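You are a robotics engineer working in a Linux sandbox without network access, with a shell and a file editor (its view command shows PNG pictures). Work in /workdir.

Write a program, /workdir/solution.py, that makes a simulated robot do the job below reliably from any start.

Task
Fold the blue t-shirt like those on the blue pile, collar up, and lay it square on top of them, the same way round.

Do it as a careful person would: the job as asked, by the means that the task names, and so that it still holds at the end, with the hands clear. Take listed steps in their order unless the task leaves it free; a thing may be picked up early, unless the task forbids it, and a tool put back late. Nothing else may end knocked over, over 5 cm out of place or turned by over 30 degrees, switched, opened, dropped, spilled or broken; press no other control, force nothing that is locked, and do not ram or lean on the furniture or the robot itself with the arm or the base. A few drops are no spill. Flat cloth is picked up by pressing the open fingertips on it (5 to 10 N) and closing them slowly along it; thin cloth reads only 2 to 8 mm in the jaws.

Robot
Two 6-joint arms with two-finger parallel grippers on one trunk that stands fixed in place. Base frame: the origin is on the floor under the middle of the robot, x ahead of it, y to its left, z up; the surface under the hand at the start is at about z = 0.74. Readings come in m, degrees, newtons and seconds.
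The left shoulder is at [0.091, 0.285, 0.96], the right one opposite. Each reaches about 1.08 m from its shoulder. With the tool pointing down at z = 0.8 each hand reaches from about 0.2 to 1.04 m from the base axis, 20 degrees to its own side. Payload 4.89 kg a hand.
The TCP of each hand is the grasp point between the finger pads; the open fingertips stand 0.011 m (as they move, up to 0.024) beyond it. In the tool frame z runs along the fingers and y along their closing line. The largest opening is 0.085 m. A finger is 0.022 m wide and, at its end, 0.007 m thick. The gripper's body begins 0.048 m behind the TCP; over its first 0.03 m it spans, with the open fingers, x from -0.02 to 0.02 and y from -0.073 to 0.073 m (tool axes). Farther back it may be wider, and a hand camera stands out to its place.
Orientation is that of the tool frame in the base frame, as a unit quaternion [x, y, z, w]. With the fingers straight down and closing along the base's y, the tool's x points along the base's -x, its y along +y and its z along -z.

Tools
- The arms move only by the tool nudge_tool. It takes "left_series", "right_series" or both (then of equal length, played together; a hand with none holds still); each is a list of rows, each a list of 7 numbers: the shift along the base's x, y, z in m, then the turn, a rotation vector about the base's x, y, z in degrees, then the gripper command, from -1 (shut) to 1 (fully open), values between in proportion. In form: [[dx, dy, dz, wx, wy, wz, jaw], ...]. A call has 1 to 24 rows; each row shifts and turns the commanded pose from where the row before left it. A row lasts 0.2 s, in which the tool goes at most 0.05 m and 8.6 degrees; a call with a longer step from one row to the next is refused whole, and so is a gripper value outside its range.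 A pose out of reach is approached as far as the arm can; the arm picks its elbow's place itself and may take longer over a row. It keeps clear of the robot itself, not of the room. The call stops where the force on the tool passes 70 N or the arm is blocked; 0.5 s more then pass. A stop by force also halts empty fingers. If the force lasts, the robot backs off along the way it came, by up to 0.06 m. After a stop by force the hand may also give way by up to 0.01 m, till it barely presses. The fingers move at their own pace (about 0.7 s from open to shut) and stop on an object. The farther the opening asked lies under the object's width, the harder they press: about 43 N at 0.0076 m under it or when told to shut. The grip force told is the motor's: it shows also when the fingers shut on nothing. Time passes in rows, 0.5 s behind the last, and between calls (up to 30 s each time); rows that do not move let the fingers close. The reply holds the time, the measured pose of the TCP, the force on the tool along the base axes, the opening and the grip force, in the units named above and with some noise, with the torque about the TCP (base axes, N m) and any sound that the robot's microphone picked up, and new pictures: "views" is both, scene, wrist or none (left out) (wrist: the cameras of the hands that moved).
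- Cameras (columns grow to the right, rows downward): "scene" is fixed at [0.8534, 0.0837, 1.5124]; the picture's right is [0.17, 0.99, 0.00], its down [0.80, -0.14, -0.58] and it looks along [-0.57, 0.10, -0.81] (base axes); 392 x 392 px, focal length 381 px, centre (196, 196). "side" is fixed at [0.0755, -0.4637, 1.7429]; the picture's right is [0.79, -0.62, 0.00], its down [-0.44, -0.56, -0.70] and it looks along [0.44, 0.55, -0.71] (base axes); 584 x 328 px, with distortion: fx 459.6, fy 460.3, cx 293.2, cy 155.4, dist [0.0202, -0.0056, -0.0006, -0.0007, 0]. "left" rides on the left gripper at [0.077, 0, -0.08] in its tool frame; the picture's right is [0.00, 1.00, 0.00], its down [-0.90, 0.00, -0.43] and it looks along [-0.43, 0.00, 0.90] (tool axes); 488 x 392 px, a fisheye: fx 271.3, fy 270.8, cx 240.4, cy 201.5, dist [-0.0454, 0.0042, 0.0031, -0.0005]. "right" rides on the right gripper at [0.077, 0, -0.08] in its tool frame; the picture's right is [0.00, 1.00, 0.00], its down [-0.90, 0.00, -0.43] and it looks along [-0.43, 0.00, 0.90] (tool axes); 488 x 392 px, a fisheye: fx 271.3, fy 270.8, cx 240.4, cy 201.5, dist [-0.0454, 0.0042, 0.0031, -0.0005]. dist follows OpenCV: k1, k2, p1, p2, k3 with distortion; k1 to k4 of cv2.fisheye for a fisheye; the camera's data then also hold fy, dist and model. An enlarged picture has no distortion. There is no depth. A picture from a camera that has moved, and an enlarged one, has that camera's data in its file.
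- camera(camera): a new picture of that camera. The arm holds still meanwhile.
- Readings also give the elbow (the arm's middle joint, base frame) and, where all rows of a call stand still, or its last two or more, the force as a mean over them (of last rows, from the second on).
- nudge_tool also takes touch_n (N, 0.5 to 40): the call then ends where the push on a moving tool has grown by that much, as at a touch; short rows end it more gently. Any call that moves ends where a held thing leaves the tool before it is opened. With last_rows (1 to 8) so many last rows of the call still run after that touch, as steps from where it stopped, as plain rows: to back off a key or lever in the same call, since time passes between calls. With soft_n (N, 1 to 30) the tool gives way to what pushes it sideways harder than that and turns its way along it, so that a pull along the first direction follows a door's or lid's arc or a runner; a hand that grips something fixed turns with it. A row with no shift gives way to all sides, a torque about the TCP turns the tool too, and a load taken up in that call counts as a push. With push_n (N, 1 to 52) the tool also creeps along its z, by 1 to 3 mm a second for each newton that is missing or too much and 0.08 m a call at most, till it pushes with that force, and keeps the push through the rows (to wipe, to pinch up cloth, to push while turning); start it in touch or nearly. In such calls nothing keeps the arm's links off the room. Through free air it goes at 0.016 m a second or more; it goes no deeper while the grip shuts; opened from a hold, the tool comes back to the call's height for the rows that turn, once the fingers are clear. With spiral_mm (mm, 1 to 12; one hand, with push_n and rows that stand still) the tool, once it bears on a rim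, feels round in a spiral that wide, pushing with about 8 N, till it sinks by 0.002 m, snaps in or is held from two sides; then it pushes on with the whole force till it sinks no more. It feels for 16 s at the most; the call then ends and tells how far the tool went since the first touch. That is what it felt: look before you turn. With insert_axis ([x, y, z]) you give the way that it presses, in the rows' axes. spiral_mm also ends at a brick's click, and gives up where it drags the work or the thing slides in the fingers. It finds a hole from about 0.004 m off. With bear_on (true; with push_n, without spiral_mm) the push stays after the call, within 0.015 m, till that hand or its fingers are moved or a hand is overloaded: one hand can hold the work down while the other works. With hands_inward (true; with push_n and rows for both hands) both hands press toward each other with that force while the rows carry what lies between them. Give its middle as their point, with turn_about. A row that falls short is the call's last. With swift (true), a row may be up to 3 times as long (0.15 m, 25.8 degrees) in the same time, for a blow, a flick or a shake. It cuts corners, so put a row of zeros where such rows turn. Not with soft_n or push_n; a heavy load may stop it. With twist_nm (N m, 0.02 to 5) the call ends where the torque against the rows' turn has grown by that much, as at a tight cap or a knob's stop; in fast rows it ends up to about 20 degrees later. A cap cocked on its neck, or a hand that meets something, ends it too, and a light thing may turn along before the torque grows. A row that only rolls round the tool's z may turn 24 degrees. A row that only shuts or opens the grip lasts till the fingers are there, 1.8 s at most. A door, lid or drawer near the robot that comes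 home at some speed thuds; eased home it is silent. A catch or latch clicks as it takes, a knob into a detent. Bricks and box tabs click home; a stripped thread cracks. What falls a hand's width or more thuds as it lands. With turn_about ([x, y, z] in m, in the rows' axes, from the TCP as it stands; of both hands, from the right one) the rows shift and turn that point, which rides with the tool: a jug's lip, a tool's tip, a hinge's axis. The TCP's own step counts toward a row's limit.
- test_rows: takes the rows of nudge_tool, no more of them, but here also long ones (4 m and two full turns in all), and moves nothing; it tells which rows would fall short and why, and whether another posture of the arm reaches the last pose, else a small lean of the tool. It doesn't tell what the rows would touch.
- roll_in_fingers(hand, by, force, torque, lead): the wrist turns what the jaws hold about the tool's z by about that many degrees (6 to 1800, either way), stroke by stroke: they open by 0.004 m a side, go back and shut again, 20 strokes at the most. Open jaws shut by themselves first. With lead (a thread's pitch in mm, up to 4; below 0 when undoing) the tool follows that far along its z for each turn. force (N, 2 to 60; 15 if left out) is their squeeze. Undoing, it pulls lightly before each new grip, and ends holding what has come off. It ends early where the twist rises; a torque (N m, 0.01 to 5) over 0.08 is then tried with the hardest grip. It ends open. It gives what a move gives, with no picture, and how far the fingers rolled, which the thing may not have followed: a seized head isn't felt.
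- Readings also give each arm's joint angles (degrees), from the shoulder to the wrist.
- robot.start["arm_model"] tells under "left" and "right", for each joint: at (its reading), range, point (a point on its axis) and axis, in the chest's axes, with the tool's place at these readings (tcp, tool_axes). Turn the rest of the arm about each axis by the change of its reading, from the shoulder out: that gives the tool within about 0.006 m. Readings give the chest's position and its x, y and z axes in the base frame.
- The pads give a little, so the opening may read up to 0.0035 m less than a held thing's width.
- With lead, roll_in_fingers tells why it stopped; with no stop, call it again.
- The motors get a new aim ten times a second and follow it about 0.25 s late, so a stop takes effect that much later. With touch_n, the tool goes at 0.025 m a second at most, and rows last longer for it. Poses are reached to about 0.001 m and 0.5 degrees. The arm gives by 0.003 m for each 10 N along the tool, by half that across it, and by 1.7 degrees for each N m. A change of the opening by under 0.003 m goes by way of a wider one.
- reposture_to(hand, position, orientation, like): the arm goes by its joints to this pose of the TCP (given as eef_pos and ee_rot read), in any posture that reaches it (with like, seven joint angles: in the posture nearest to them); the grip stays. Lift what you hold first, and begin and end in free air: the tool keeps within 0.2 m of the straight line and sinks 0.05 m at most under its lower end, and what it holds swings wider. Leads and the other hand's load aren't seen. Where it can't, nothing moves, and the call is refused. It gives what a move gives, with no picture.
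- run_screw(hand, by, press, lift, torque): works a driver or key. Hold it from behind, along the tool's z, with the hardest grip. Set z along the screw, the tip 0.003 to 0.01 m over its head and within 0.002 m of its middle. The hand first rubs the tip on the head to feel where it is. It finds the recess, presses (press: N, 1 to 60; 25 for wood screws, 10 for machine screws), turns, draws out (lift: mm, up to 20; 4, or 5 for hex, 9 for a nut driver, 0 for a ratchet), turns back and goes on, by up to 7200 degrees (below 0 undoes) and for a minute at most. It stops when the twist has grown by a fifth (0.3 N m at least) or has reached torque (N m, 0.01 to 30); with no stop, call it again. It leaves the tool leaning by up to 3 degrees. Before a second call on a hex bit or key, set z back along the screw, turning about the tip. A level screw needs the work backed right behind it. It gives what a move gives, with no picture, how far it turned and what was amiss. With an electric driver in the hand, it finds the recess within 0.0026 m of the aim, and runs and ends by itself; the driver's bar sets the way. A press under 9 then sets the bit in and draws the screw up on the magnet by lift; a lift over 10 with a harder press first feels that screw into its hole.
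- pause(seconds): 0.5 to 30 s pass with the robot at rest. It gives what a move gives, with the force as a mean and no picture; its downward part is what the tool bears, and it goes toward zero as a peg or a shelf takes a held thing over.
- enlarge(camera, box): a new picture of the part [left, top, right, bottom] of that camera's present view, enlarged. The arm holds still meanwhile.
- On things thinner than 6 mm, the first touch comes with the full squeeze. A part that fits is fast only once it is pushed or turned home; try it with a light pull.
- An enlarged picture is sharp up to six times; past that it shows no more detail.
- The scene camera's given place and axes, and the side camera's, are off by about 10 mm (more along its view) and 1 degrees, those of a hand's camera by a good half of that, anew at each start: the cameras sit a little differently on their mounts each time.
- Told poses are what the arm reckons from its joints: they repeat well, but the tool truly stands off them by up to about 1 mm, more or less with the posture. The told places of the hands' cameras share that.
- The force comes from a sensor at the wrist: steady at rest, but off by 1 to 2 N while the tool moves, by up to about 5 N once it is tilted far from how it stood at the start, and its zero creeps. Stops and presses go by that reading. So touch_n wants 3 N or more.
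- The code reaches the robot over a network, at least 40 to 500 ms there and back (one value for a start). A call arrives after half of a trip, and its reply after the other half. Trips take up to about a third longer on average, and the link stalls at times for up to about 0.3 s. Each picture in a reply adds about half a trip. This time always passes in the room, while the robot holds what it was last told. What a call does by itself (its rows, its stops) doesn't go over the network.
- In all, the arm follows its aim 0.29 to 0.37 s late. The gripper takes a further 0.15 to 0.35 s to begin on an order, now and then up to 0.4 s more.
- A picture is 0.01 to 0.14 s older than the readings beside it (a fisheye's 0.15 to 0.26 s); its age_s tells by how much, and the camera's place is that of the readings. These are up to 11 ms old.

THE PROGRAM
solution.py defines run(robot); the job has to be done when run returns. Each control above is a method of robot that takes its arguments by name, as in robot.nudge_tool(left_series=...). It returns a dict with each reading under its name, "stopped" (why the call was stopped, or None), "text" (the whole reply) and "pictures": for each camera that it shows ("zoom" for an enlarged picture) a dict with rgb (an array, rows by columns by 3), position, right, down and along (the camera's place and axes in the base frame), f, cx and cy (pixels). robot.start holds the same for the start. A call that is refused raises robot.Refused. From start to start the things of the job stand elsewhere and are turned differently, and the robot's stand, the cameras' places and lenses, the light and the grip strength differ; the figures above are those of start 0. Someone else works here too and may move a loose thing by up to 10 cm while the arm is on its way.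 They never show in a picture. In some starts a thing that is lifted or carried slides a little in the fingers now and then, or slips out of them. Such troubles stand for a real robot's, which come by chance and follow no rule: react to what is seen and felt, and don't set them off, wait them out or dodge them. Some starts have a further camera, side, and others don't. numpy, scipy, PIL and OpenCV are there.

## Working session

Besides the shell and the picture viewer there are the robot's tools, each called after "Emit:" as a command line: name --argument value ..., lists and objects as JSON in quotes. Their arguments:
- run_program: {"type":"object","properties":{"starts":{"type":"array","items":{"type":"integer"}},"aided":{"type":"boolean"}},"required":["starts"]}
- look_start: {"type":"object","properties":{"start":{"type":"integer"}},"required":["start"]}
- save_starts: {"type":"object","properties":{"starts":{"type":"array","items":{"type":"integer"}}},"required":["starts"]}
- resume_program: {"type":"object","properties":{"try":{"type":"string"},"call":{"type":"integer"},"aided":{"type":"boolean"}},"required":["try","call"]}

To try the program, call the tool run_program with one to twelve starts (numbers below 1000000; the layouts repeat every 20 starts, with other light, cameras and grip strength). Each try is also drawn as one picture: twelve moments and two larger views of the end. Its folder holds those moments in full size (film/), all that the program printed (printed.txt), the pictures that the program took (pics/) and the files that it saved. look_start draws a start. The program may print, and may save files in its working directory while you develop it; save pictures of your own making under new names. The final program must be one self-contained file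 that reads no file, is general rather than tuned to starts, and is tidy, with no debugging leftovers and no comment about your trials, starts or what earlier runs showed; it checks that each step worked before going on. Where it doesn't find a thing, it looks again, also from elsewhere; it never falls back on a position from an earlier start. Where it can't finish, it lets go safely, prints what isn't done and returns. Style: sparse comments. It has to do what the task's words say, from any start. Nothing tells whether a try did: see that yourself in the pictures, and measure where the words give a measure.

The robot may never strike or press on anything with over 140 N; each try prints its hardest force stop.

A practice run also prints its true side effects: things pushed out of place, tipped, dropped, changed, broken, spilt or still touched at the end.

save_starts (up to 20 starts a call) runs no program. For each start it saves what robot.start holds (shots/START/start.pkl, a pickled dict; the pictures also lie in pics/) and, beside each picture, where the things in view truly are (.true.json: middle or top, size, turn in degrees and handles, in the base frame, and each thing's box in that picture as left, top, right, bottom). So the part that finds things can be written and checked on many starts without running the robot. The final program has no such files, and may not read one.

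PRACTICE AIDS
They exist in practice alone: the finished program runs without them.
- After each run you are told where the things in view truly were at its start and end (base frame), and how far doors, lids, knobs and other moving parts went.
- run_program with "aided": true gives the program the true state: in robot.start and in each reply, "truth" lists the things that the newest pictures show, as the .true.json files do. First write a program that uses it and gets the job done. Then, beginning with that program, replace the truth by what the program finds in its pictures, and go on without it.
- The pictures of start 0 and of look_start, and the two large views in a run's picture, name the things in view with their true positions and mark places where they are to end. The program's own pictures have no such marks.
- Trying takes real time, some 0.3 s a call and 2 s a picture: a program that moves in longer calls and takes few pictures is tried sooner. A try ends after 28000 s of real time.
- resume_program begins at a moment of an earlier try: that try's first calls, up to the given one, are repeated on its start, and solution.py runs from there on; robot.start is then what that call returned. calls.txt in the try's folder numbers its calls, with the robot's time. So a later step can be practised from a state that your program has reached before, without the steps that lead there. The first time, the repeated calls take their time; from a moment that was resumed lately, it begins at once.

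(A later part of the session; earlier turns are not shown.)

```bash
cd /workdir && ls . src dev runs && cat src/a_head.py src/b_vision.py
```

```text
.:
__pycache__
dev
my
pics
runs
shots
solution.py
src
start0

dev:
base.py
dbg.py
e1.py
e2.py
e3.py
e4.py
e5.py
e6.py
e7.py
f1.py
geo.py
kin.py
mk.sh
sheet.py
tf.py
tv.py

runs:
002_start0
003_start0
004_start0
005_start0
006_start0
007_start0

src:
a_head.py
b_vision.py
c_arms.py
d_job.py
"""Folds a t-shirt that lies face down and turns it over onto its pile.

Both sides are folded in, the hem is brought up to the shoulders, and the packet
is taken by its side and laid collar up on the pile. Only the hand cameras are used.
"""
import cv2
import numpy as np
from scipy import ndimage
from scipy.optimize import least_squares
from scipy.spatial import cKDTree
from scipy.spatial.transform import Rotation as Rot

HANDS = ("left", "right")
SIDE = {"left": 1, "right": -1}
UP = np.array([0.0, 0.0, 1.0])
TABLE_Z = 0.74
TIP = 0.024  # shut fingertips beyond the TCP
OPEN = 0.085
FINGER = 0.007


class GiveUp(Exception):
    pass


class Stopped(Exception):
    pass


def unit(deg):
    return np.array([np.cos(np.radians(deg)), np.sin(np.radians(deg))])


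def heading(v):
    return float(np.degrees(np.arctan2(v[1], v[0])))


def wrap(deg, period=360.0):
    return (deg + period / 2) % period - period / 2


class Frame:
    """Plane coordinates: u runs toward the collar, v to its left."""

    def __init__(self, origin, yaw):
        self.origin, self.yaw = np.asarray(origin, float), yaw
        self.axes = np.array([unit(yaw), unit(yaw + 90)])

    def local(self, xy):
        return (np.asarray(xy)[..., :2] - self.origin) @ self.axes.T

    def world(self, uv):
        return np.asarray(uv) @ self.axes + self.origin


# ---------------------------------------------------------------- seeing

CELL = 0.002
CORNER = np.array([0.08, -0.50])
GRID = np.stack(np.meshgrid(np.arange(540), np.arange(680), indexing="ij"), -1) * CELL + CORNER


def disc(radius):
    size = 2 * int(round(radius)) + 1
    return cv2.getStructuringElement(cv2.MORPH_ELLIPSE, (size, size))


def grow(mask, radius):
    return cv2.dilate(mask.astype(np.uint8), disc(radius)) > 0


def shrink(mask, radius):
    return cv2.erode(mask.astype(np.uint8), disc(radius)) > 0


def blobs(mask):
    labels, count = ndimage.label(mask)
    sizes = np.bincount(labels.ravel())[1:]
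    return [labels == k + 1 for k in np.argsort(-sizes)[:6]]


def area(mask):
    return mask.sum() * CELL ** 2


def outline(mask):
    contours, _ = cv2.findContours(mask.astype(np.uint8), cv2.RETR_EXTERNAL, cv2.CHAIN_APPROX_NONE)
    return max(contours, key=len)[:, 0, ::-1] * CELL + CORNER


def lookup(grid, xy):
    index = np.rint((np.asarray(xy) - CORNER) / CELL).astype(int)
    index = np.clip(index, 0, np.array(grid.shape) - 1)
    return grid[index[..., 0], index[..., 1]]


class View:
    """A fisheye picture, sorted into blue cloth, its yellow print and the table."""

    def __init__(self, hand, pic, tool, mounts):
        self.hand, self.pic, self.tool, self.mounts = hand, pic, tool, mounts
        rgb = cv2.GaussianBlur(np.asarray(pic["rgb"], np.float32), (0, 0), 0.8)
        tint = np.log((rgb[..., 2] + 4) / (rgb[..., 0] + 4))
        green = np.log((rgb[..., 1] + 4) / (rgb[..., 0] + 4))
        wood = (tint < -0.08) & (tint > -0.55) & (green > -0.3) & (rgb[..., 0] > 50)
        level = -0.25
        if wood.sum() > 2000:
            counts, edges = np.histogram(tint[wood], 47, (-0.55, -0.08))
            level = edges[ndimage.gaussian_filter1d(counts.astype(float), 2).argmax()] + 0.005
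        self.tint = tint - level
        self.blue = grow(shrink((self.tint > 0.8) & (rgb[..., 2] > 24), 1), 1)
        self.table = grow(shrink((abs(self.tint) < 0.16) & (rgb[..., 0] > 30), 1), 1)
        self.yellow = grow(shrink((self.tint < -0.25) & (green > -0.3) & (rgb[..., 0] > 60), 1), 1)
        self.cloth = (self.tint > 0.52) & grow(self.blue, 2) | grow(self.yellow, 5)

    def camera(self, mount=None):
        mount = self.mounts[self.hand] if mount is None else mount
        axes = np.array([self.pic[k] for k in ("right", "down", "along")], float).T
        return self.pic["position"] + axes @ mount[3:], axes @ Rot.from_rotvec(mount[:3]).as_matrix()

    def distort(self, theta):
        return 1 + theta ** 2 * np.polyval(np.asarray(self.pic["dist"])[3::-1], theta ** 2)

    def project(self, points, mount=None):
        position, axes = self.camera(mount)
        p = (points - position) @ axes
        r = np.hypot(p[..., 0], p[..., 1]) + 1e-9
        theta = np.minimum(np.arctan2(r, p[..., 2]), 1.5)
        scale = (theta * self.distort(theta) / r)[..., None]
        return p[..., :2] * scale * [self.pic["f"], self.pic["fy"]] + [self.pic["cx"] - 0.5, self.pic["cy"] - 0.5]

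    def rays(self, pixels):
        q = (pixels + 0.5 - [self.pic["cx"], self.pic["cy"]]) / [self.pic["f"], self.pic["fy"]]
        r = theta = np.linalg.norm(q, axis=1) + 1e-9
        for _ in range(6):
            theta = r / self.distort(theta)
        return np.column_stack([q * (np.sin(theta) / r)[:, None], np.cos(theta)])

    def land(self, rays, z, mount=None):
        position, axes = self.camera(mount)
        d = rays @ axes.T
        return position[:2] + d[:, :2] * ((z - position[2]) / np.minimum(d[:, 2], -1e-3))[:, None]

    def sample(self, image, xy, z):
        uv = self.project(np.dstack([xy, np.full(xy.shape[:2], z)])).astype(np.float32)
        return cv2.remap(image.astype(np.float32), uv[..., 0], uv[..., 1], cv2.INTER_LINEAR)

    def votes(self, z):
        """Seen from above: 1 for cloth, -1 for bare table, 0 where neither shows."""
        bare = grow(self.table, 2) & ~self.cloth
        return self.sample(self.cloth.astype(np.float32) - bare, GRID, z)

    def edge_rays(self):
        """Rays to the places where cloth meets the table."""
        fine = cv2.resize(self.tint.astype(np.float32), None, fx=3, fy=3, interpolation=cv2.INTER_LINEAR)
        contours, _ = cv2.findContours((fine > 0.52).astype(np.uint8), cv2.RETR_LIST, cv2.CHAIN_APPROX_NONE)
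        points = np.vstack([np.zeros((0, 2), int)] + [c[::3, 0] for c in contours if len(c) > 90])
        good = grow(self.blue, 3) & grow(self.table, 4)
        good[:4] = good[-4:] = good[:, :4] = good[:, -4:] = False
        points = points[good[points[:, 1] // 3, points[:, 0] // 3]]
        return self.rays((points + 0.5) / 3 - 0.5)


def cloth_map(views, z):
    votes = sum(view.votes(z) for view in views)
    return ndimage.binary_fill_holes(grow(shrink(votes > 0.01, 1), 1))


def split_pile(mask):
    """The largest piece of cloth and the rest, parted also where they touch."""
    cores = blobs(shrink(mask, 0.05 / CELL))
    if len(cores) < 2:
        return None, None
    distance = [ndimage.distance_transform_edt(~core) * CELL for core in cores[:2]]
    pile = mask & (distance[1] < 0.075) & (distance[1] < distance[0])
    return blobs(mask & ~pile)[0], blobs(pile)[0]


def finger_misfit(views):
    """Finds the open fingertips in one camera; returns their miss in pixels as a function of its mount."""
    w, y, z = 0.011, 0.043, 0.0093
    edges = [([w, y + 0.003, z], [w, y + 0.006, z]), ([-w, y, z - 0.008], [-w, y, z - 0.028]),
             ([w, y + FINGER, z - 0.002], [w, y + FINGER, z - 0.008]), ([0.008, y, z], [-0.006, y, z])]
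    view, (tcp, rot) = views[0], views[0].tool
    image = np.log(np.max([np.max(v.pic["rgb"], axis=2) for v in views], axis=0).astype(np.float32) + 60)
    points, normals = [], []
    for side in (1, -1):
        inside = view.project(tcp + rot.apply([0, side * (y + 0.003), 0]), np.zeros(6))
        for ends in edges:
            line = tcp + rot.apply(np.linspace(*ends, 5) * [1, side, 1])
            pixels = view.project(line, np.zeros(6))
            normal = unit(heading(pixels[-1] - pixels[0]) + 90)
            points.append(line)
            normals.append([normal * np.sign(normal @ (pixels[2] - inside))] * 5)
    points, normals = np.vstack(points), np.vstack(normals)

    def contrast(pixels, reach):
        ahead, behind = (np.moveaxis((pixels + s * reach * normals)[..., ::-1], -1, 0) for s in (1, -1))
        return ndimage.map_coordinates(image, ahead, order=1) - ndimage.map_coordinates(image, behind, order=1)

    shifts = np.mgrid[-18:19, -18:19, -18:19].reshape(3, -1, 1).transpose(1, 2, 0) * 0.001
    trials = view.project(points + shifts, np.zeros(6))
    pixels = trials[np.clip(contrast(trials, 2.5), -0.3, 0.4).sum(1).argmax()]
    steps = np.linspace(-3.5, 3.5, 29)
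    rise = np.maximum(contrast(pixels + steps[:, None, None] * normals, 1), 1e-3) ** 4
    pixels = pixels + (steps @ rise / rise.sum(0))[:, None] * normals
    return lambda mount: ((view.project(points, mount) - pixels) * normals).sum(1)


def calibrate(views, region, z):
    """Fits the cameras' mounts to their fingertips and so that a flat outline is the same in all views."""
    mounts = views[0].mounts
    rays = [view.edge_rays() for view in views]
    rays = [r[lookup(region, view.land(r, z))] for view, r in zip(views, rays)]
    used = [(view, r) for view, r in zip(views, rays) if len(r) > 100]
    if {view.hand for view, _ in used} != set(HANDS):
        return np.inf
    fingers = [finger_misfit([view for view in views if view.hand == hand]) for hand in HANDS]
    spread = np.tile([0.012] * 3 + [0.006] * 3, 2)

    def landed(x):
        x = dict(zip(HANDS, (x * spread).reshape(2, 6)))
        return [view.land(r, z, x[view.hand]) for view, r in used]

    def misses(x, pairs):
        p = landed(x)
        return np.concatenate([((p[i][a] - p[j][b]) * n).sum(1) for i, j, a, b, n in pairs])

    def costs(x, pairs):
        tips = [misfit(mount) for misfit, mount in zip(fingers, (x * spread).reshape(2, 6))]
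        return np.concatenate([misses(x, pairs) / 0.002, *tips, x * 0.7])

    x = np.zeros(12)
    for gate in (0.03, 0.015, 0.008, 0.005):
        points, pairs = landed(x), []
        for j, target in enumerate(points):
            tree = cKDTree(target)
            near = target[tree.query(target, 9)[1]]
            near -= near.mean(1, keepdims=True)
            normals = np.linalg.eigh(near.transpose(0, 2, 1) @ near)[1][..., 0]
            for i in range(j):
                a = np.arange(0, len(points[i]), 4)
                gap, b = tree.query(points[i][a])
                pairs.append((i, j, a[gap < gate], b[gap < gate], normals[b[gap < gate]]))
        x = least_squares(costs, x, args=(pairs,), loss="soft_l1", max_nfev=15).x
    mounts.update(zip(HANDS, (x * spread).reshape(2, 6)))
    points = landed(x)
    gaps = [cKDTree(np.vstack(points[:i] + points[i + 1:])).query(p)[0] for i, p in enumerate(points)]
    return max(np.percentile(gap, 70) for gap in gaps)


def table_limits(views):
    """How far the table goes ahead and to the left; walls may stand beyond."""
    seen = sum(view.sample(view.table | view.cloth, GRID, TABLE_Z) for view in views)
    top = blobs(shrink(seen > 0.5, 4))[0]
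    ends = [np.where(top, GRID[..., k], -1).max(axis=k) for k in (0, 1)]
    return np.array([np.percentile(e[e > -1], 70) for e in ends]) + 4 * CELL


def surface_height(views, region):
    """The level at which the print on a piece of cloth agrees between the views."""
    xy = GRID[region][None, ::2]
    levels = np.arange(TABLE_Z, TABLE_Z + 0.13, 0.002)
    scores = []
    for z in levels:
        prints = np.array([view.sample(view.yellow, xy, z) for view in views])
        plain = np.array([view.sample(view.blue, xy, z) for view in views])
        same = (prints.sum(0) ** 2 - (prints ** 2).sum(0)).sum()
        scores.append(same / (same + 4 * (prints.sum(0) * plain.sum(0)).sum() + prints.sum() + 1))
    return levels[np.argmax(scores)] if max(scores) > 0.25 else None


class Box:
    """The rectangle that best matches an outline; its frame sits in the middle."""

    def __init__(self, mask, yaw):
        self.mask, self.points = mask, outline(mask)
        centre, _, angle = cv2.minAreaRect(self.points.astype(np.float32))
        self.frame = Frame(centre, yaw + wrap(angle - yaw, 90))
        for _ in range(3):
            uv = self.frame.local(self.points)
            self.length, self.width = np.ptp(uv, axis=0)
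            left, right = self.edge(1), self.edge(-1)
            ends = [np.percentile(uv[s * uv[:, 0] > 0.4 * self.length, 0], 50 + 25 * s) for s in (-1, 1)]
            self.length, self.width = ends[1] - ends[0], left[1] - right[1]
            self.taper = (left[0] - right[0]) * self.length
            slope, middle = (left + right) / 2
            self.frame = Frame(self.frame.world([np.mean(ends), middle]), self.frame.yaw + heading([1, slope]))
        self.fill = area(mask) / (self.length * self.width)
        self.overhang = (abs(self.frame.local(self.points)) - [self.length / 2, self.width / 2]).max()

    def edge(self, side):
        u, v = self.frame.local(self.points).T
        on = (abs(u) < 0.36 * self.length) & (side * v > 0)
        return np.polyfit(u[on], v[on], 1)


class Shirt:
    """The outline of the open shirt; its frame sits in the middle of the hem."""

    def __init__(self, mask):
        self.mask, points = mask, outline(mask)
        centre = GRID[mask].mean(0)
        tree = cKDTree(points)

        def asymmetry(yaw):
            frame = Frame(centre, yaw)
            return tree.query(frame.world(frame.local(points[::4]) * [1, -1]))[0].mean()

        yaw = min(np.arange(-90, 90, 2.0), key=asymmetry)
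        yaw = min(yaw + np.arange(-2, 2, 0.1), key=asymmetry)
        self.asymmetry = asymmetry(yaw)
        u, v = Frame(centre, yaw).local(points).T
        if u[abs(v).argmax()] < 0:
            yaw, u, v = wrap(yaw + 180), -u, -v
        hem = np.median(u[u < u.min() + 0.012]) - CELL
        self.frame = Frame(centre + hem * unit(yaw), yaw)
        self.shape = self.frame.local(points)
        u, v = self.shape.T
        self.length = u.max() + CELL
        self.half = np.median(abs(v[(u > 0.1 * self.length) & (u < 0.45 * self.length)])) + CELL
        self.cuffs = {}
        for side in (1, -1):
            sleeve = self.shape[side * v > self.half + 0.015] * [1, side]
            if len(sleeve):
                self.cuffs[side] = sleeve[(sleeve @ [0.25, 1]).argmax()], sleeve[(sleeve @ [-1, 0.25]).argmax()]

    def shoulder(self, v):
        """The length of the shirt at that distance from its middle."""
        return self.shape[abs(abs(self.shape[:, 1]) - v) < 0.004, 0].max()

    def follow(self, mask, side):
        """Moves the frame to where the unfolded side now lies; returns the misfit."""
        own = self.shape[side * self.shape[:, 1] > -0.03]
        points = outline(mask)
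        tree, fits = cKDTree(points), []
        uv = self.frame.local(points)
        moved = [(uv[:, 0].min() + uv[:, 0].max() - self.length) / 2,
                 side * ((side * uv[:, 1]).max() - (side * own[:, 1]).max())]
        for frame in (self.frame, Frame(self.frame.world(moved), self.frame.yaw)):
            for _ in range(60):
                gap, index = tree.query(frame.world(own))
                keep = gap < max(0.008, 2.5 * np.percentile(gap, 75))
                a, b = own[keep], points[index[keep]]
                m = (a - a.mean(0)).T @ (b - b.mean(0))
                yaw = heading([m[0, 0] + m[1, 1], m[0, 1] - m[1, 0]])
                frame = Frame(b.mean(0) - Frame([0, 0], yaw).world(a.mean(0)), yaw)
            fits.append((np.percentile(gap, 85), frame))
        misfit, self.frame = min(fits, key=lambda fit: fit[0])
        self.mask = mask
        return misfit

    def reach(self, side):
        """How far the cloth now goes to that side, at five places from hem to shoulder."""
        u, v = self.frame.local(outline(self.mask)).T
        return np.array([np.max(side * v[abs(u - k * self.length) < 0.02], initial=0) + CELL / 2
                         for k in (0.08, 0.3, 0.5, 0.7, 0.88)])
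```

```bash
cd /workdir && cat src/c_arms.py src/d_job.py
```

```text
# ---------------------------------------------------------------- moving
# A pose is [x, y, z of the shut fingertips, yaw, lean toward +x, lean toward +y, opening].

def pose(xy, z, yaw=0.0, lean=(0.0, 0.0), gap=OPEN):
    return np.array([xy[0], xy[1], z, yaw, lean[0], lean[1], gap], float)


def changed(p, shift=(0.0, 0.0), rise=0.0, gap=None):
    return pose(p[:2] + shift, p[2] + rise, p[3], p[4:6], p[6] if gap is None else gap)


def rotation(p):
    lean = Rot.from_rotvec([-p[5], p[4], 0], degrees=True)
    return lean * Rot.from_euler("z", p[3], degrees=True) * Rot.from_quat([0, 1, 0, 0])


def lower_finger(p, gap):
    """The inner edge of the lower fingertip of a leaning hand, seen from the pose's point."""
    rot = rotation(p)
    side = -np.sign(rot.apply([0, 1, 0])[2])
    return rot.apply([0, side * gap / 2, np.sqrt(0.0572 ** 2 - (gap / 2 - 0.006) ** 2) - 0.0572])


def on_lower_finger(p, thickness=0.0):
    """The pose whose lower fingertip is at p's point, with that much cloth in the jaws."""
    return np.append(p[:3] - lower_finger(p, max(p[6], thickness)), p[3:])


def between(a, b, count):
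    return list(np.linspace(a, b, count + 1)[1:])


def arm_shape(hand, p):
    """Spheres (x, y, z, radius) along the arm in that pose, or None if it is out of reach."""
    side, tip = SIDE[hand], p[:3]
    base = np.array([0.06, 0.42 * side, 0.96])
    x, y, z = rotation(p).as_matrix().T
    wrist = tip - 0.266 * z
    radius = np.linalg.norm((wrist - base)[:2])
    if radius < 0.2:
        return None
    pan = heading(wrist - base) + side * np.degrees(np.arcsin(0.134 / radius))
    ahead, left = np.append(unit(pan), 0), np.append(unit(pan + 90), 0)
    inward = -side * left
    link = np.cross(z, left)
    joint = wrist - 0.1 * link / np.linalg.norm(link)
    forearm = joint - 0.127 * inward
    out, rise = (forearm - base) @ ahead, forearm[2] - base[2]
    span = np.hypot(out, rise)
    if not 0.16 < span < 0.808:
        return None
    slope = np.arctan2(rise, out) + np.arccos((0.425 ** 2 + span ** 2 - 0.392 ** 2) / (2 * 0.425 * span))
    elbow = base + 0.425 * (np.cos(slope) * ahead + np.sin(slope) * UP)
    parts = [(base + 0.04 * inward, base + 0.158 * inward, 0.06), (base + 0.138 * inward, elbow + 0.138 * inward, 0.05),
             (elbow, elbow + 0.147 * inward, 0.055), (elbow, forearm, 0.04), (forearm - 0.02 * inward, joint, 0.04),
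             (joint, wrist, 0.045), (wrist - 0.02 * z, tip - 0.12 * z, 0.04),
             (tip - 0.085 * z - 0.05 * y, tip - 0.085 * z + 0.05 * y, 0.022),
             (tip - 0.104 * z + 0.077 * x, tip - 0.14 * z + 0.05 * x, 0.022), (tip - 0.01 * z, tip - 0.08 * z, 0.015)]
    return np.vstack([np.linspace([*a, r], [*b, r], 9) for a, b, r in parts])


def arm_gap(a, b):
    return (np.linalg.norm(a[:, None, :3] - b[:, :3], axis=2) - a[:, 3:] - b[:, 3]).min()


def room_gap(shape, limits):
    """Distance to the table's far and left ends and to the robot's stand."""
    moving = shape[18:]
    stand = np.hypot(np.maximum(moving[:, 0] - 0.17, 0), np.maximum(moving[:, 2] - 0.80, 0))
    return (np.minimum((limits - moving[:, :2]).min(1), stand - 0.01) - moving[:, 3]).min()


class Arms:
    REST = {"left": pose([0.50, 0.28], 1.02), "right": pose([0.45, -0.18], 1.02)}

    def __init__(self, robot):
        self.robot, self.state = robot, robot.start
        self.gap = {hand: OPEN for hand in HANDS}
        self.limits = np.array([np.inf, np.inf])

    def tool(self, hand):
        return np.array(self.state[hand + "_eef_pos"]), Rot.from_quat(self.state[hand + "_ee_rot"])

    def pose(self, hand):
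        tcp, rot = self.tool(hand)
        back = -rot.apply(UP)
        lean = heading([back[2], np.hypot(*back[:2])]) * unit(heading(back))
        yaw = -(rotation(pose([0, 0], 0, 0, lean)).inv() * rot).as_rotvec(degrees=True)[2]
        tip = tcp - TIP * back
        return pose(tip, tip[2], yaw, lean, self.gap[hand])

    def opening(self, hand):
        return self.state[hand + "_finger_gap"]

    def push(self, hand):
        return self.state[hand + "_wrist_force"][2]

    def clearance(self, poses):
        """The least room that the arms have in these poses; negative if they cannot be taken."""
        shapes = [arm_shape(hand, p) for hand, p in poses.items()]
        if any(shape is None for shape in shapes):
            return -1.0
        gaps = [room_gap(shape, self.limits) for shape in shapes]
        return min(gaps + [arm_gap(*shapes) - 0.025] if len(shapes) == 2 else gaps)

    def path_clearance(self, paths):
        return min(self.clearance(dict(zip(paths, poses))) for poses in zip(*paths.values()))

    def follow(self, paths, step=0.04, **options):
        """Runs through lists of poses, one list for each hand that moves."""
        dense = {hand: [self.pose(hand)] for hand in paths}
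        for goals in zip(*paths.values()):
            deltas = [goal - dense[hand][-1] for hand, goal in zip(paths, goals)]
            count = max(max(np.linalg.norm(d[:3]) / step, np.linalg.norm(d[3:6]) / 7.0) for d in deltas)
            for hand, goal in zip(paths, goals):
                dense[hand] += between(dense[hand][-1], goal, max(1, int(np.ceil(count))))
        rows = {hand: [self.row(a, b) for a, b in zip(poses, poses[1:])] for hand, poses in dense.items()}
        total = len(next(iter(rows.values())))
        for first in range(0, total, 24):
            self.send({hand: r[first:first + 24] for hand, r in rows.items()}, **options)
            for hand in paths:
                miss = (self.pose(hand) - dense[hand][min(first + 24, total)])[:2 if options else 3]
                if np.linalg.norm(miss) > 0.012:
                    raise Stopped(f"the {hand} hand fell short of its goal")

    @staticmethod
    def row(a, b):
        ra, rb = rotation(a), rotation(b)
        shift = b[:3] - a[:3] - TIP * (rb.apply(UP) - ra.apply(UP))
        return [*shift, *(rb * ra.inv()).as_rotvec(degrees=True), np.clip(2 * b[6] / OPEN - 1, -1, 1)]

    def send(self, rows, **options):
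        series = {hand + "_series": np.array(r, float).tolist() for hand, r in rows.items()}
        self.state = self.robot.nudge_tool(**series, **options)
        self.gap.update({hand: (r[-1][6] + 1) * OPEN / 2 for hand, r in rows.items()})
        if self.state["stopped"]:
            raise Stopped(self.state["stopped"])

    def hold(self, hands, count, **options):
        self.send({hand: [[0] * 6 + [2 * self.gap[hand] / OPEN - 1]] * count for hand in hands}, **options)

    def travel(self, goals):
        """Takes the empty hands to these poses, above all that is on the table and clear of each other."""
        now = {hand: self.pose(hand) for hand in HANDS}
        goals = {**now, **goals}

        def high(poses):
            return {hand: changed(p, rise=max(0, TABLE_Z + 0.12 - p[2])) for hand, p in poses.items()}

        a, b = high(now), high(goals)
        for via in ([], [{**a, "left": b["left"]}], [{**a, "right": b["right"]}], [self.REST],
                    [{**a, "right": self.REST["right"]}, {**b, "right": self.REST["right"]}]):
            stops = [a, *via, b]
            paths = {hand: [p for s, t in zip(stops, stops[1:]) for p in between(s[hand], t[hand], 8)] for hand in HANDS}
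            if self.path_clearance(paths) > min(0, self.clearance(a), self.clearance(b)) - 0.003:
                return self.follow({hand: [stop[hand] for stop in stops + [goals]] for hand in HANDS})
        raise GiveUp("the arms have no clear way")


# ---------------------------------------------------------------- the job

class Grip:
    """A pinch at an edge: the inner finger stays at `spot`, the outer one comes in along `out`."""

    def __init__(self, edge, out, bite, yaw, lean=2.0, splay=(0.0, 0.0)):
        self.out, self.gap = out, bite + 0.012
        self.spot = edge - bite * out
        self.yaw = yaw + wrap(heading(out) - 90 - yaw, 180)
        self.lean = lean * out + splay

    def pose(self, height):
        return pose(self.spot + self.out * self.gap / 2, TABLE_Z + height, self.yaw, self.lean, self.gap)


class Job:
    def __init__(self, robot):
        self.robot, self.arms = robot, Arms(robot)
        self.mounts = {hand: np.zeros(6) for hand in HANDS}
        self.shirt = self.pile = self.pile_top = None

    def look(self, hands=HANDS):
        pictures = {hand: self.robot.camera(camera=hand)["pictures"][hand] for hand in hands}
        return [View(hand, pic, self.arms.tool(hand), self.mounts) for hand, pic in pictures.items()]

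    def survey(self):
        """Calibrates the hand cameras and finds the shirt, the pile and the table's ends."""
        flat = TABLE_Z + 0.002
        for ahead, up in ((0.0, 0.0), (0.08, 0.06), (-0.04, 0.1)):
            views = []
            for left, right in ((pose([0.42, 0.34], 1.12, 0, (8, -3)), pose([0.42, -0.12], 1.12, 0, (8, -5))),
                                (pose([0.56, 0.27], 1.04, -75), pose([0.56, -0.12], 1.04, 75)),
                                (pose([0.62, 0.22], 1.0, 0, (25, -12)), pose([0.62, -0.04], 1.0, 0, (25, -12)))):
                self.arms.travel({"left": changed(left, (ahead, 0), up), "right": changed(right, (ahead, 0), up)})
                views += self.look()
            shirt, pile = split_pile(cloth_map(views, flat))
            if shirt is None or calibrate(views, grow(shirt, 15) & ~grow(pile, 20), flat) > 0.004:
                continue
            shirt, pile = split_pile(cloth_map(views, flat))
            if shirt is None:
                continue
            self.arms.limits = table_limits(views)
            self.shirt, self.pile = Shirt(shirt), Box(pile, 0)
            self.pile_top = surface_height(views, grow(pile, 15))
            if self.pile_top and len(self.shirt.cuffs) == 2 and self.shirt.asymmetry < 0.008:
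                return self.find_pile()
        raise GiveUp("no open shirt and pile were found")

    def over_pile(self):
        for lean in (5, 12, 20, 28):
            p = pose(self.pile.frame.origin + [0.02, -0.01], self.pile_top + 0.2, 0, (18, -lean))
            if self.arms.clearance({"left": p}) > 0:
                return p
        return pose([0.45, self.arms.limits[1] - 0.2], self.pile_top + 0.24, 0, (18, -15))

    def find_pile(self):
        for _ in range(3):
            self.arms.travel({"left": self.over_pile(), "right": Arms.REST["right"]})
            views, before = self.look(["left"]), self.pile.frame
            mask = cloth_map(views, self.pile_top - 0.008)
            prints = views[0].sample(views[0].yellow, GRID, self.pile_top) > 0.5
            cores = [core for core in blobs(shrink(mask, 0.04 / CELL)) if (core & prints).any()]
            if cores:
                self.pile = Box(blobs(mask & grow(cores[0], 0.058 / CELL))[0], 0)
                if np.linalg.norm(self.pile.frame.origin - before.origin) < 0.04:
                    return
        raise GiveUp("the pile could not be measured")

    def find_cloth(self, centre, length, height):
        """Looks from both sides at the piece of cloth that was last about `centre`."""
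        z = 1.08 if length > 0.3 else 0.98
        for up in (0.0, 0.1):
            x = max(centre[0] - (0.02 if length > 0.3 else -0.02), 0.38)
            self.arms.travel({hand: pose([x, centre[1] + 0.115 * SIDE[hand]], z + up, 0, (8, 0)) for hand in HANDS})
            views = self.look()
            mask = cloth_map(views, TABLE_Z + height)
            prints = sum(view.sample(view.yellow, GRID, self.pile_top) for view in views) > 0.5
            cores = blobs(shrink(mask, 0.04 / CELL))
            own = [core for core in cores if area(core & prints) < 0.001]
            if own:
                far = [ndimage.distance_transform_edt(~core) for core in cores if core is not own[0]]
                near = ndimage.distance_transform_edt(~own[0])
                for other in far:
                    mask &= (other > near) | (other > 0.06 / CELL)
                return next(piece for piece in blobs(mask) if (piece & own[0]).any())
        raise GiveUp("the shirt was lost from sight")

    def pinch(self, grips, height=0.007):
        arms = self.arms
        arms.follow({hand: [grip.pose(height)] for hand, grip in grips.items()})
        for _ in range(4):
            arms.hold(grips, 5, push_n=6.5)
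            if all(arms.push(hand) > 4 for hand in grips):
                break
        shut = {hand: changed(arms.pose(hand), -grip.out * grip.gap / 2, gap=0) for hand, grip in grips.items()}
        arms.follow({hand: between(arms.pose(hand), p, 6) + [p] for hand, p in shut.items()}, push_n=6.5)
```

```bash
cd /workdir && cat dev/dbg.py dev/mk.sh dev/sheet.py dev/e7.py; echo ------; cat dev/f1.py; echo ------; cat dev/e6.py
```

```text
import time, pickle
T0 = time.time()
def LOG(*a):
    with open("log.txt", "a") as f: print(*a, file=f)
_send = Arms.send
def send(self, rows, **o):
    try: _send(self, rows, **o)
    finally:
        l = self.state
        LOG(f"[{l['time']:.1f}|{time.time()-T0:.0f}] n{len(next(iter(rows.values())))}{'P' if 'push_n' in o else ''}", *[f"{h[0]}:{np.round(self.pose(h)[:3],3).tolist()}{np.round(self.pose(h)[3:6]).astype(int).tolist()} F{l[h+'_wrist_force'][2]} g{l[h+'_finger_gap']*1000:.1f}/{l[h+'_grip_force']:.0f}" for h in rows], l["stopped"] or "",
            *[x for x in l["text"].split("\n") if not x.startswith(("left_", "right_", "chest", "time", "left joints", "right joints", "truth"))])
Arms.send = send
def R3(x): return np.round(np.array(x, float), 3).tolist()
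def show(b): return f"c{R3(b.frame.origin)} yaw{b.frame.yaw:.1f} L{b.length:.3f} W{b.width:.3f} taper{b.taper:.3f} fill{b.fill:.2f} over{b.overhang:.3f}"
CAMS = {}
def zoom(job, P, size=0.2, cam="scene"):
    if cam not in CAMS: CAMS[cam] = (job.robot.start.get("pictures") or {}).get(cam) or job.robot.camera(camera=cam)["pictures"][cam]
    p = CAMS[cam]; d = np.array(P) - p["position"]; H, W = p["rgb"].shape[:2]
    u, v = p["cx"] + p["f"] * (d @ p["right"]) / (d @ p["along"]), p["cy"] + p["f"] * (d @ p["down"]) / (d @ p["along"])
    r = min(max(size / 2 * p["f"] / np.linalg.norm(d), 20), H / 2 - 1)
    u = np.clip(u, r, W - r); v = np.clip(v, r, H - r)
    return job.robot.enlarge(camera=cam, box=[int(u - r), int(v - r), int(u + r), int(v + r)])
def look(self, hands=HANDS):
    out = []; seen = set()
    for hand in hands:
        r = self.robot.camera(camera=hand)
        for t in r.get("truth") or []:
            if t["name"] == "blue t-shirt" and not seen: seen.add(1); LOG("   TRUTH", {k: v for k, v in t.items() if k not in ("name", "box", "centre")})
        out.append(View(hand, r["pictures"][hand], self.arms.tool(hand), self.mounts))
    return out
Job.look = look
def dump(job, name):
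    import json
    s = job.shirt; p = job.pile
    json.dump(dict(mounts={h: m.tolist() for h, m in job.mounts.items()}, limits=job.arms.limits.tolist(), top=float(job.pile_top), shape=np.round(s.shape, 4).tolist(), frame=[*s.frame.origin, s.frame.yaw], pile=np.round(p.points, 4).tolist(), gap=job.arms.gap, t=job.arms.state["time"]), open(name + ".json", "w"))
    LOG("DUMP", name, job.arms.state["time"])
def restore(robot, d):
    job = Job(robot)
    if "left_eef_pos" not in robot.start: job.arms.state = robot.pause(seconds=0.5)
    def fill(P):
        m = np.zeros(GRID.shape[:2], np.uint8); cv2.fillPoly(m, [np.rint((np.array(P) - CORNER) / CELL).astype(np.int32)[:, ::-1].copy()], 1); return m > 0
    job.mounts.update({h: np.array(m) for h, m in d["mounts"].items()}); job.arms.limits = np.array(d["limits"]); job.pile_top = d["top"]; job.arms.gap = d["gap"]
    job.shirt = Shirt(fill(Frame(d["frame"][:2], d["frame"][2]).world(d["shape"]))); job.pile = Box(fill(d["pile"]), 0)
    return job
#!/bin/bash
cd /workdir; cat src/*.py dev/dbg.py > solution.py
[ -n "$2" ] && echo "STATE = $(cat $2)" >> solution.py
cat dev/$1.py >> solution.py; python3 -m py_compile solution.py
import sys,glob,cv2,numpy as np,os
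def sheet(files,out,cols=4,w=400,h=320):
    ims=[]
    for f in files:
        im=cv2.imread(f); s=min(w/im.shape[1],h/im.shape[0]); im=cv2.resize(im,None,fx=s,fy=s,interpolation=cv2.INTER_AREA if s<1 else cv2.INTER_CUBIC)
        c=np.zeros((h,w,3),np.uint8); c[:im.shape[0],:im.shape[1]]=im[:h,:w]
        cv2.putText(c,os.path.basename(f)[:-4],(3,14),0,.5,(0,0,255),1); ims.append(c)
    while len(ims)%cols: ims.append(np.zeros((h,w,3),np.uint8))
    cv2.imwrite(out,np.vstack([np.hstack(ims[i:i+cols]) for i in range(0,len(ims),cols)]))
if __name__=='__main__':
    d=sorted(glob.glob('/workdir/runs/*'))[-1] if len(sys.argv)<2 or sys.argv[1]=='-' else glob.glob(f'/workdir/runs/{sys.argv[1]}*')[0]
    fs=[f for f in sorted(glob.glob(d+'/pics/*.png')) if not os.path.basename(f).startswith('000')]
    if len(sys.argv)>2: fs=eval('fs['+sys.argv[2]+']')
    cols=int(sys.argv[3]) if len(sys.argv)>3 else 4
    print(d,len(fs)); sheet(fs,'/workdir/my/s.png',cols,1440//cols,int(1440//cols*.8))

def side_fold(job, side, edge, hem_deg, hem_bite, cuff_k, cuff_bite, lean_end=45, h_end=0.024):
    arms, s = job.arms, job.shirt; F = s.frame; m = np.array([1, side])
    W = lambda uv: F.world(np.array(uv) * m); D = lambda uv: (np.array(uv) * m) @ F.axes
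    tip, low = s.cuffs[side]
    cuff_deg = heading(tip - low) + 90
    spec = {"right": (np.array([0.0 if hem_deg else 0.025, s.half]), 90 + hem_deg, hem_bite),
            "left": (tip + cuff_k * (low - tip), cuff_deg if cuff_k else cuff_deg - 40, cuff_bite)}
    grips = {h: Grip(W(e), D(unit(a)), b, 0) for h, (e, a, b) in spec.items()}
    arms.travel({h: g.pose(0.07) for h, g in grips.items()})
    job.pinch(grips); job.look()
    paths = {h: [] for h in grips}
    for h, (e, a, b) in spec.items():
        u, v = e - b * unit(a); r = v - edge
        for t in np.linspace(0, 1, 15)[1:]:
            vv = edge + r * np.cos(np.pi * t) + 0.005 * t
            z = r * 0.72 * np.sin(np.pi * t) ** 1.2 + h_end * t + 0.002 * (1 - t)
            paths[h].append(pose(W([u, vv]), TABLE_Z + z, F.yaw + (grips[h].yaw - F.yaw) * (1 - 2 * t), grips[h].lean * (1 - t) + t * lean_end * D(unit(-a)), 0))
    LOG("clear", arms.path_clearance(paths))
    arms.follow(paths); job.look()
    rel = {}
    for h, (e, a, b) in spec.items():
        p = paths[h][-1]
        o = on_lower_finger(changed(p, gap=0.04))
        rel[h] = between(p, o, 3) + [o, changed(o, 0.03 * D(unit(-a)), 0.008), changed(o, 0.04 * D(unit(-a)), 0.05)]
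    arms.follow({h: r[:4] for h, r in rel.items()}); job.look()
    arms.follow({h: r[4:] for h, r in rel.items()}, 0.02)
    mask = job.find_cloth(F.world([s.length / 2, 0]), s.length, 0.004)
    LOG("misfit", s.follow(mask, -side) if side < 0 else 0, R3(s.frame.origin), s.frame.yaw, "reach", R3(s.reach(-1)), R3(s.reach(1)))
    zoom(job, [*F.world([s.length / 2, 0]), 0.75], 0.5)
    return mask

def run(robot):
    job = Job(robot); job.survey(); s = job.shirt
    LOG("mounts", {h: R3(m * 1000) for h, m in job.mounts.items()}, "limits", job.arms.limits, "top", job.pile_top, show(job.pile))
    LOG("shirt", R3(s.frame.origin), s.frame.yaw, s.length, s.half, s.cuffs)
    dump(job, "s0")
    side_fold(job, -1, 0.092, 35, 0.04, 0, 0.035)
    m = side_fold(job, 1, 0.092, 0, 0.028, 0.5, 0.022)
    LOG(show(Box(m, 0))); dump(job, "s2")
------

def frame(O, yaw, s=1):
    c, sn = np.cos(np.radians(yaw)), np.sin(np.radians(yaw))
    W = lambda u, v, z: np.array([O[0] + c * u - sn * v * s, O[1] + sn * u + c * v * s, 0.74 + z])
    R = lambda y, lx, ly: Rot.from_euler("z", yaw, degrees=True) * ori(y * s, (lx, ly * s))
    return W, R

def pinch(a, grips, f=6, out=0.012, z0=0.007, n=6, views="wrist"):
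    """grips: hand -> (inner finger point, outward normal, bite, rot)"""
    a.path({h: [(P + N * (b + out) / 2 + UP * 0.07, R, b + out), (P + N * (b + out) / 2 + UP * z0, None, None)] for h, (P, N, b, R) in grips.items()})
    a.jaws(list(grips), None, 6, push_n=f)
    a.path({h: [(a.tip(h) - N * (b + out) / 2 * k / n, None, (b + out) * (1 - k / n)) for k in list(range(1, n + 1)) + [n, n]] for h, (P, N, b, R) in grips.items()}, push_n=f, tag="pinch", views=views)

def side_fold(a, O, yaw, s, fold=0.090):
    W, R = frame(O, yaw, s)
    D = lambda *p: W(*p) - W(0, 0, 0)
    grips = {"right": (np.array([0.025, 0.1665]), 0., 0.03), "left": (np.array([0.3135, 0.2325]), 31., 0.022)}
    N = {h: np.array([-np.sin(np.radians(g[1])), np.cos(np.radians(g[1]))]) for h, g in grips.items()}
    I = {h: g[0] - N[h] * g[2] for h, g in grips.items()}
    pinch(a, {h: (W(*I[h], 0), D(*N[h], 0), g[2], R(g[1], *(2 * N[h]))) for h, g in grips.items()})
    ways = {h: [] for h in HANDS}
    for t in np.linspace(0, 1, 15)[1:]:
        for h, g in grips.items():
            r = I[h][1] - fold
            v = fold + r * np.cos(np.pi * t) + 0.008 * t
            z = r * 0.75 * np.sin(np.pi * t) ** 1.2 + 0.014 * t + 0.002
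            ways[h].append((W(I[h][0], v, z), R(g[1] * (1 - 2 * t), 0, 2 - 42 * t), 0.))
    print(min(clear(l[:2], r[:2]) for l, r in zip(ways["left"], ways["right"])))
    a.path(ways, views="wrist")
    a.jaws(HANDS, 0.012, 1)
    a.path({h: [(a.tip(h) + D(0, -0.035, 0.0), None, None), (a.tip(h) + D(0, -0.05, 0.06), None, None)] for h in HANDS}, 0.02)

def hem_fold(a, O, yaw, drag=0.06):
    W, R = frame(O, yaw, 1)
    D = lambda *p: W(*p) - W(0, 0, 0)
    b = 0.03
    S = {"left": 1, "right": -1}
    pinch(a, {h: (W(b, 0.07 * s, 0), D(-1, 0, 0), b, R(-90 * s, -4, 3 * s)) for h, s in S.items()}, z0=0.01)
    ways = {h: [(W(b - drag * k, 0.07 * s, 0.01), None, 0.) for k in (.3, .7, 1)] for h, s in S.items()}
    fold = 0.2175
    for t in np.linspace(0, 1, 21)[1:]:
        for h, s in S.items():
            r = fold - b
            u = fold - drag - r * np.cos(np.pi * t) - 0.012 * t
            z = r * 0.8 * np.sin(np.pi * t) ** 1.3 + 0.018 * t + 0.01
            ways[h].append((W(u, 0.07 * s, z), R(-90 * s, -4 + 36 * t, 3 * s), 0.))
    print(min(clear(l[:2], r[:2]) for l, r in zip(ways["left"][3:], ways["right"][3:])))
    a.path({h: w[:13] for h, w in ways.items()}, views="wrist")
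    a.path({h: w[13:] for h, w in ways.items()}, views="wrist")
    a.jaws(HANDS, 0.016, 1)
    a.path({h: [(a.tip(h) + D(0.035, 0, 0.0), R(-90 * s, 20, 3 * s), None), (a.tip(h) + D(0.04, 0, 0.06), R(-90 * s, 10, 3 * s), None)] for h, s in S.items()}, 0.02)

def look(a, P):
    a.go(left=([P[0] - 0.0, P[1] + 0.12, 1.03], ori(0, (10, 3)), 0.085), right=([P[0] - 0.06, P[1] - 0.2, 1.03], ori(0, (10, -8)), 0.085))
    r = a.cam("left"); a.zoom([P[0], P[1], 0.75], 0.55)
    return [t for t in r["truth"] if t["name"] == "blue t-shirt"][0]

def at_finger(P, R, g, side):
    return np.array(P) - R.apply([0, side * g / 2, ext(g) - 0.024])

def flip(a):
    T = a.tip("left")
    a.path({"left": [(T + [0, -0.015, 0.06], ori(0, (0, 35)), None), (T + [0, -0.05, 0.12], ori(0, (0, 10)), None), (T + [0, -0.05, 0.21], ori(0, (0, 0)), None)]}, 0.03, views="wrist")
    a.zoom(a.tip("left") - UP * 0.08, 0.35); a.zoom(a.tip("left") - UP * 0.08, 0.35, "side")
    a.path({"left": [([0.497, 0.42, 0.98], ori(2, (0, -20)), None), ([0.497, 0.58, 0.97], ori(2, (0, -25)), None), ([0.497, 0.58, 0.91], ori(2, (0, -28)), None)]}, views="wrist"); a.zoom([0.5, 0.5, 0.85], 0.4, "side")
    a.path({"left": [([0.497, y, z], ori(2, (0, l)), None) for y, z, l in [(0.55, 0.89, -35), (0.50, 0.85, -50), (0.455, 0.80, -65)]]}, 0.02, views="wrist"); a.zoom([0.5, 0.5, 0.8], 0.35, "side")
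    a.jaws(["left"], 0.03, 1)
    a.shift(["left"], np.array([0, -0.07, 0.0]), 0.02)
    a.go(left=([0.5, 0.47, 0.98], ori(0, (10, -5)), 0.085)); a.cam("left"); a.zoom([0.5, 0.5, 0.8], 0.35, "side")
------

def run(robot):
    a = Arms(robot)
    xf, ye = 0.480, 0.207
    L = 52; R = ori(90, (-L, 0)); g = 0.06
    zf = 0.74 + 0.007 * np.sin(np.radians(L)) + 0.001
    RL = ori(0, (0, 58))
    a.go(left=(at_finger([xf + 0.115, ye + 0.06, 0.80], RL, .085, 1), RL, .085), right=(at_finger([xf - 0.02, 0.15, 0.83], R, g, 1), R, g))
    P = np.array([xf + 0.025, 0.15, zf])
    a.path({"right": [(at_finger([xf - 0.015, 0.15, zf], R, g, 1), R, g)]}, 0.03, views="wrist")
    a.path({"right": [(at_finger(P, R, g, 1), R, g)]}, 0.01, views="wrist")
    w = []
    for k in np.linspace(0, 1, 7)[1:]:
        Rk = ori(90, (-L + 5 * k, 0)); gk = g * (1 - k)
        w.append((at_finger(P + UP * 0.001 * k, Rk, max(gk, 0.008), 1), Rk, gk))
    a.path({"right": w + [w[-1]] * 2}, views="wrist"); a.cam("left")
    T = a.tip("right")
    a.go(0.02, right=(T + [0.015, 0, 0.06], ori(90, (-42, 0)), None)); a.cam("left")
    a.go(0.02, right=(T + [0.04, 0, 0.11], ori(90, (-35, 0)), None)); a.cam("left"); a.cam("right")
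    P = np.array([xf + 0.115, ye - 0.05, 0.749])
    a.path({"left": [(at_finger(P + [0, 0.08, 0], RL, .085, 1), RL, None), (at_finger(P + [0, 0.04, 0], RL, .085, 1), RL, None)]}, 0.02, views="wrist")
    a.path({"left": [(at_finger(P, RL, .085, 1), RL, None)]}, 0.01, views="wrist")
    a.path({"right": [(T + [0.015, 0, 0.06], ori(90, (-42, 0)), None), (T + [0.0, 0, 0.015], ori(90, (-50, 0)), None)]}, 0.02); a.cam("left"); a.zoom(P, 0.35)
    w = []
    for k in np.linspace(0, 1, 7)[1:]:
        Rk = ori(0, (0, 58)); gk = .085 * (1 - k)
        w.append((at_finger(P + UP * 0.012 * k, Rk, max(gk, 0.012), 1), Rk, gk))
    a.path({"left": w + [w[-1]] * 2}, views="wrist")
    a.jaws(["right"], 0.03, 1)
    a.path({"right": [(a.tip("right") + [-0.04, 0, 0.015], None, None), ([0.38, -0.05, 0.9], ori(0), 0.085)]})
    flip(a)
```

```bash
cd /workdir && bash dev/mk.sh e7 && wc -l solution.py
```

```text
699 solution.py
```

Emit:
run_program --starts '[0]' --aided true

```text
start 0: the program crashed; ended at 43 s after 25 calls; force stops 0; side effects: none; picture: runs/008_start0/film.png
truly, at the start (base frame, m): blue t-shirt middle [0.548, 0.139, 0.742], its own corners (two of the hem, then the upper outer ends) [[0.314, -0.024, 0.742], [0.319, 0.309, 0.742], [0.666, 0.39, 0.743], [0.659, -0.115, 0.743]], the middle of its top edge [0.751, 0.136, 0.742], 100% lying open; folded blue t-shirt middle [0.497, 0.495, 0.771], turned -88.0 degrees; folded blue t-shirt middle [0.507, 0.5, 0.75], turned -91.0 degrees; white order tray middle [0.5, -0.285, 0.76], turned -90.0 degrees
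truly, at the end (base frame, m): blue t-shirt middle [0.546, 0.166, 0.744], its own corners (two of the hem, then the upper outer ends) [[0.325, 0.096, 0.755], [0.317, 0.304, 0.742], [0.665, 0.385, 0.742], [0.652, 0.191, 0.753]], the middle of its top edge [0.749, 0.131, 0.742], 79% lying open; folded blue t-shirt middle [0.497, 0.495, 0.771], turned -88.0 degrees; folded blue t-shirt middle [0.507, 0.5, 0.75], turned -91.0 degrees; white order tray middle [0.5, -0.285, 0.76], turned -90.0 degrees
Traceback (most recent call last):
  File "solution.py", line 697, in run
    side_fold(job, -1, 0.092, 35, 0.04, 0, 0.035)
    ~~~~~~~~~^^^^^^^^^^^^^^^^^^^^^^^^^^^^^^^^^^^^
  File "solution.py", line 686, in side_fold
    arms.follow({h: r[4:] for h, r in rel.items()}, 0.02)
    ~~~~~~~~~~~^^^^^^^^^^^^^^^^^^^^^^^^^^^^^^^^^^^^^^^^^^
  File "solution.py", line 483, in follow
    raise Stopped(f"the {hand} hand fell short of its goal")
<run_path>.Stopped: the right hand fell short of its goal
```

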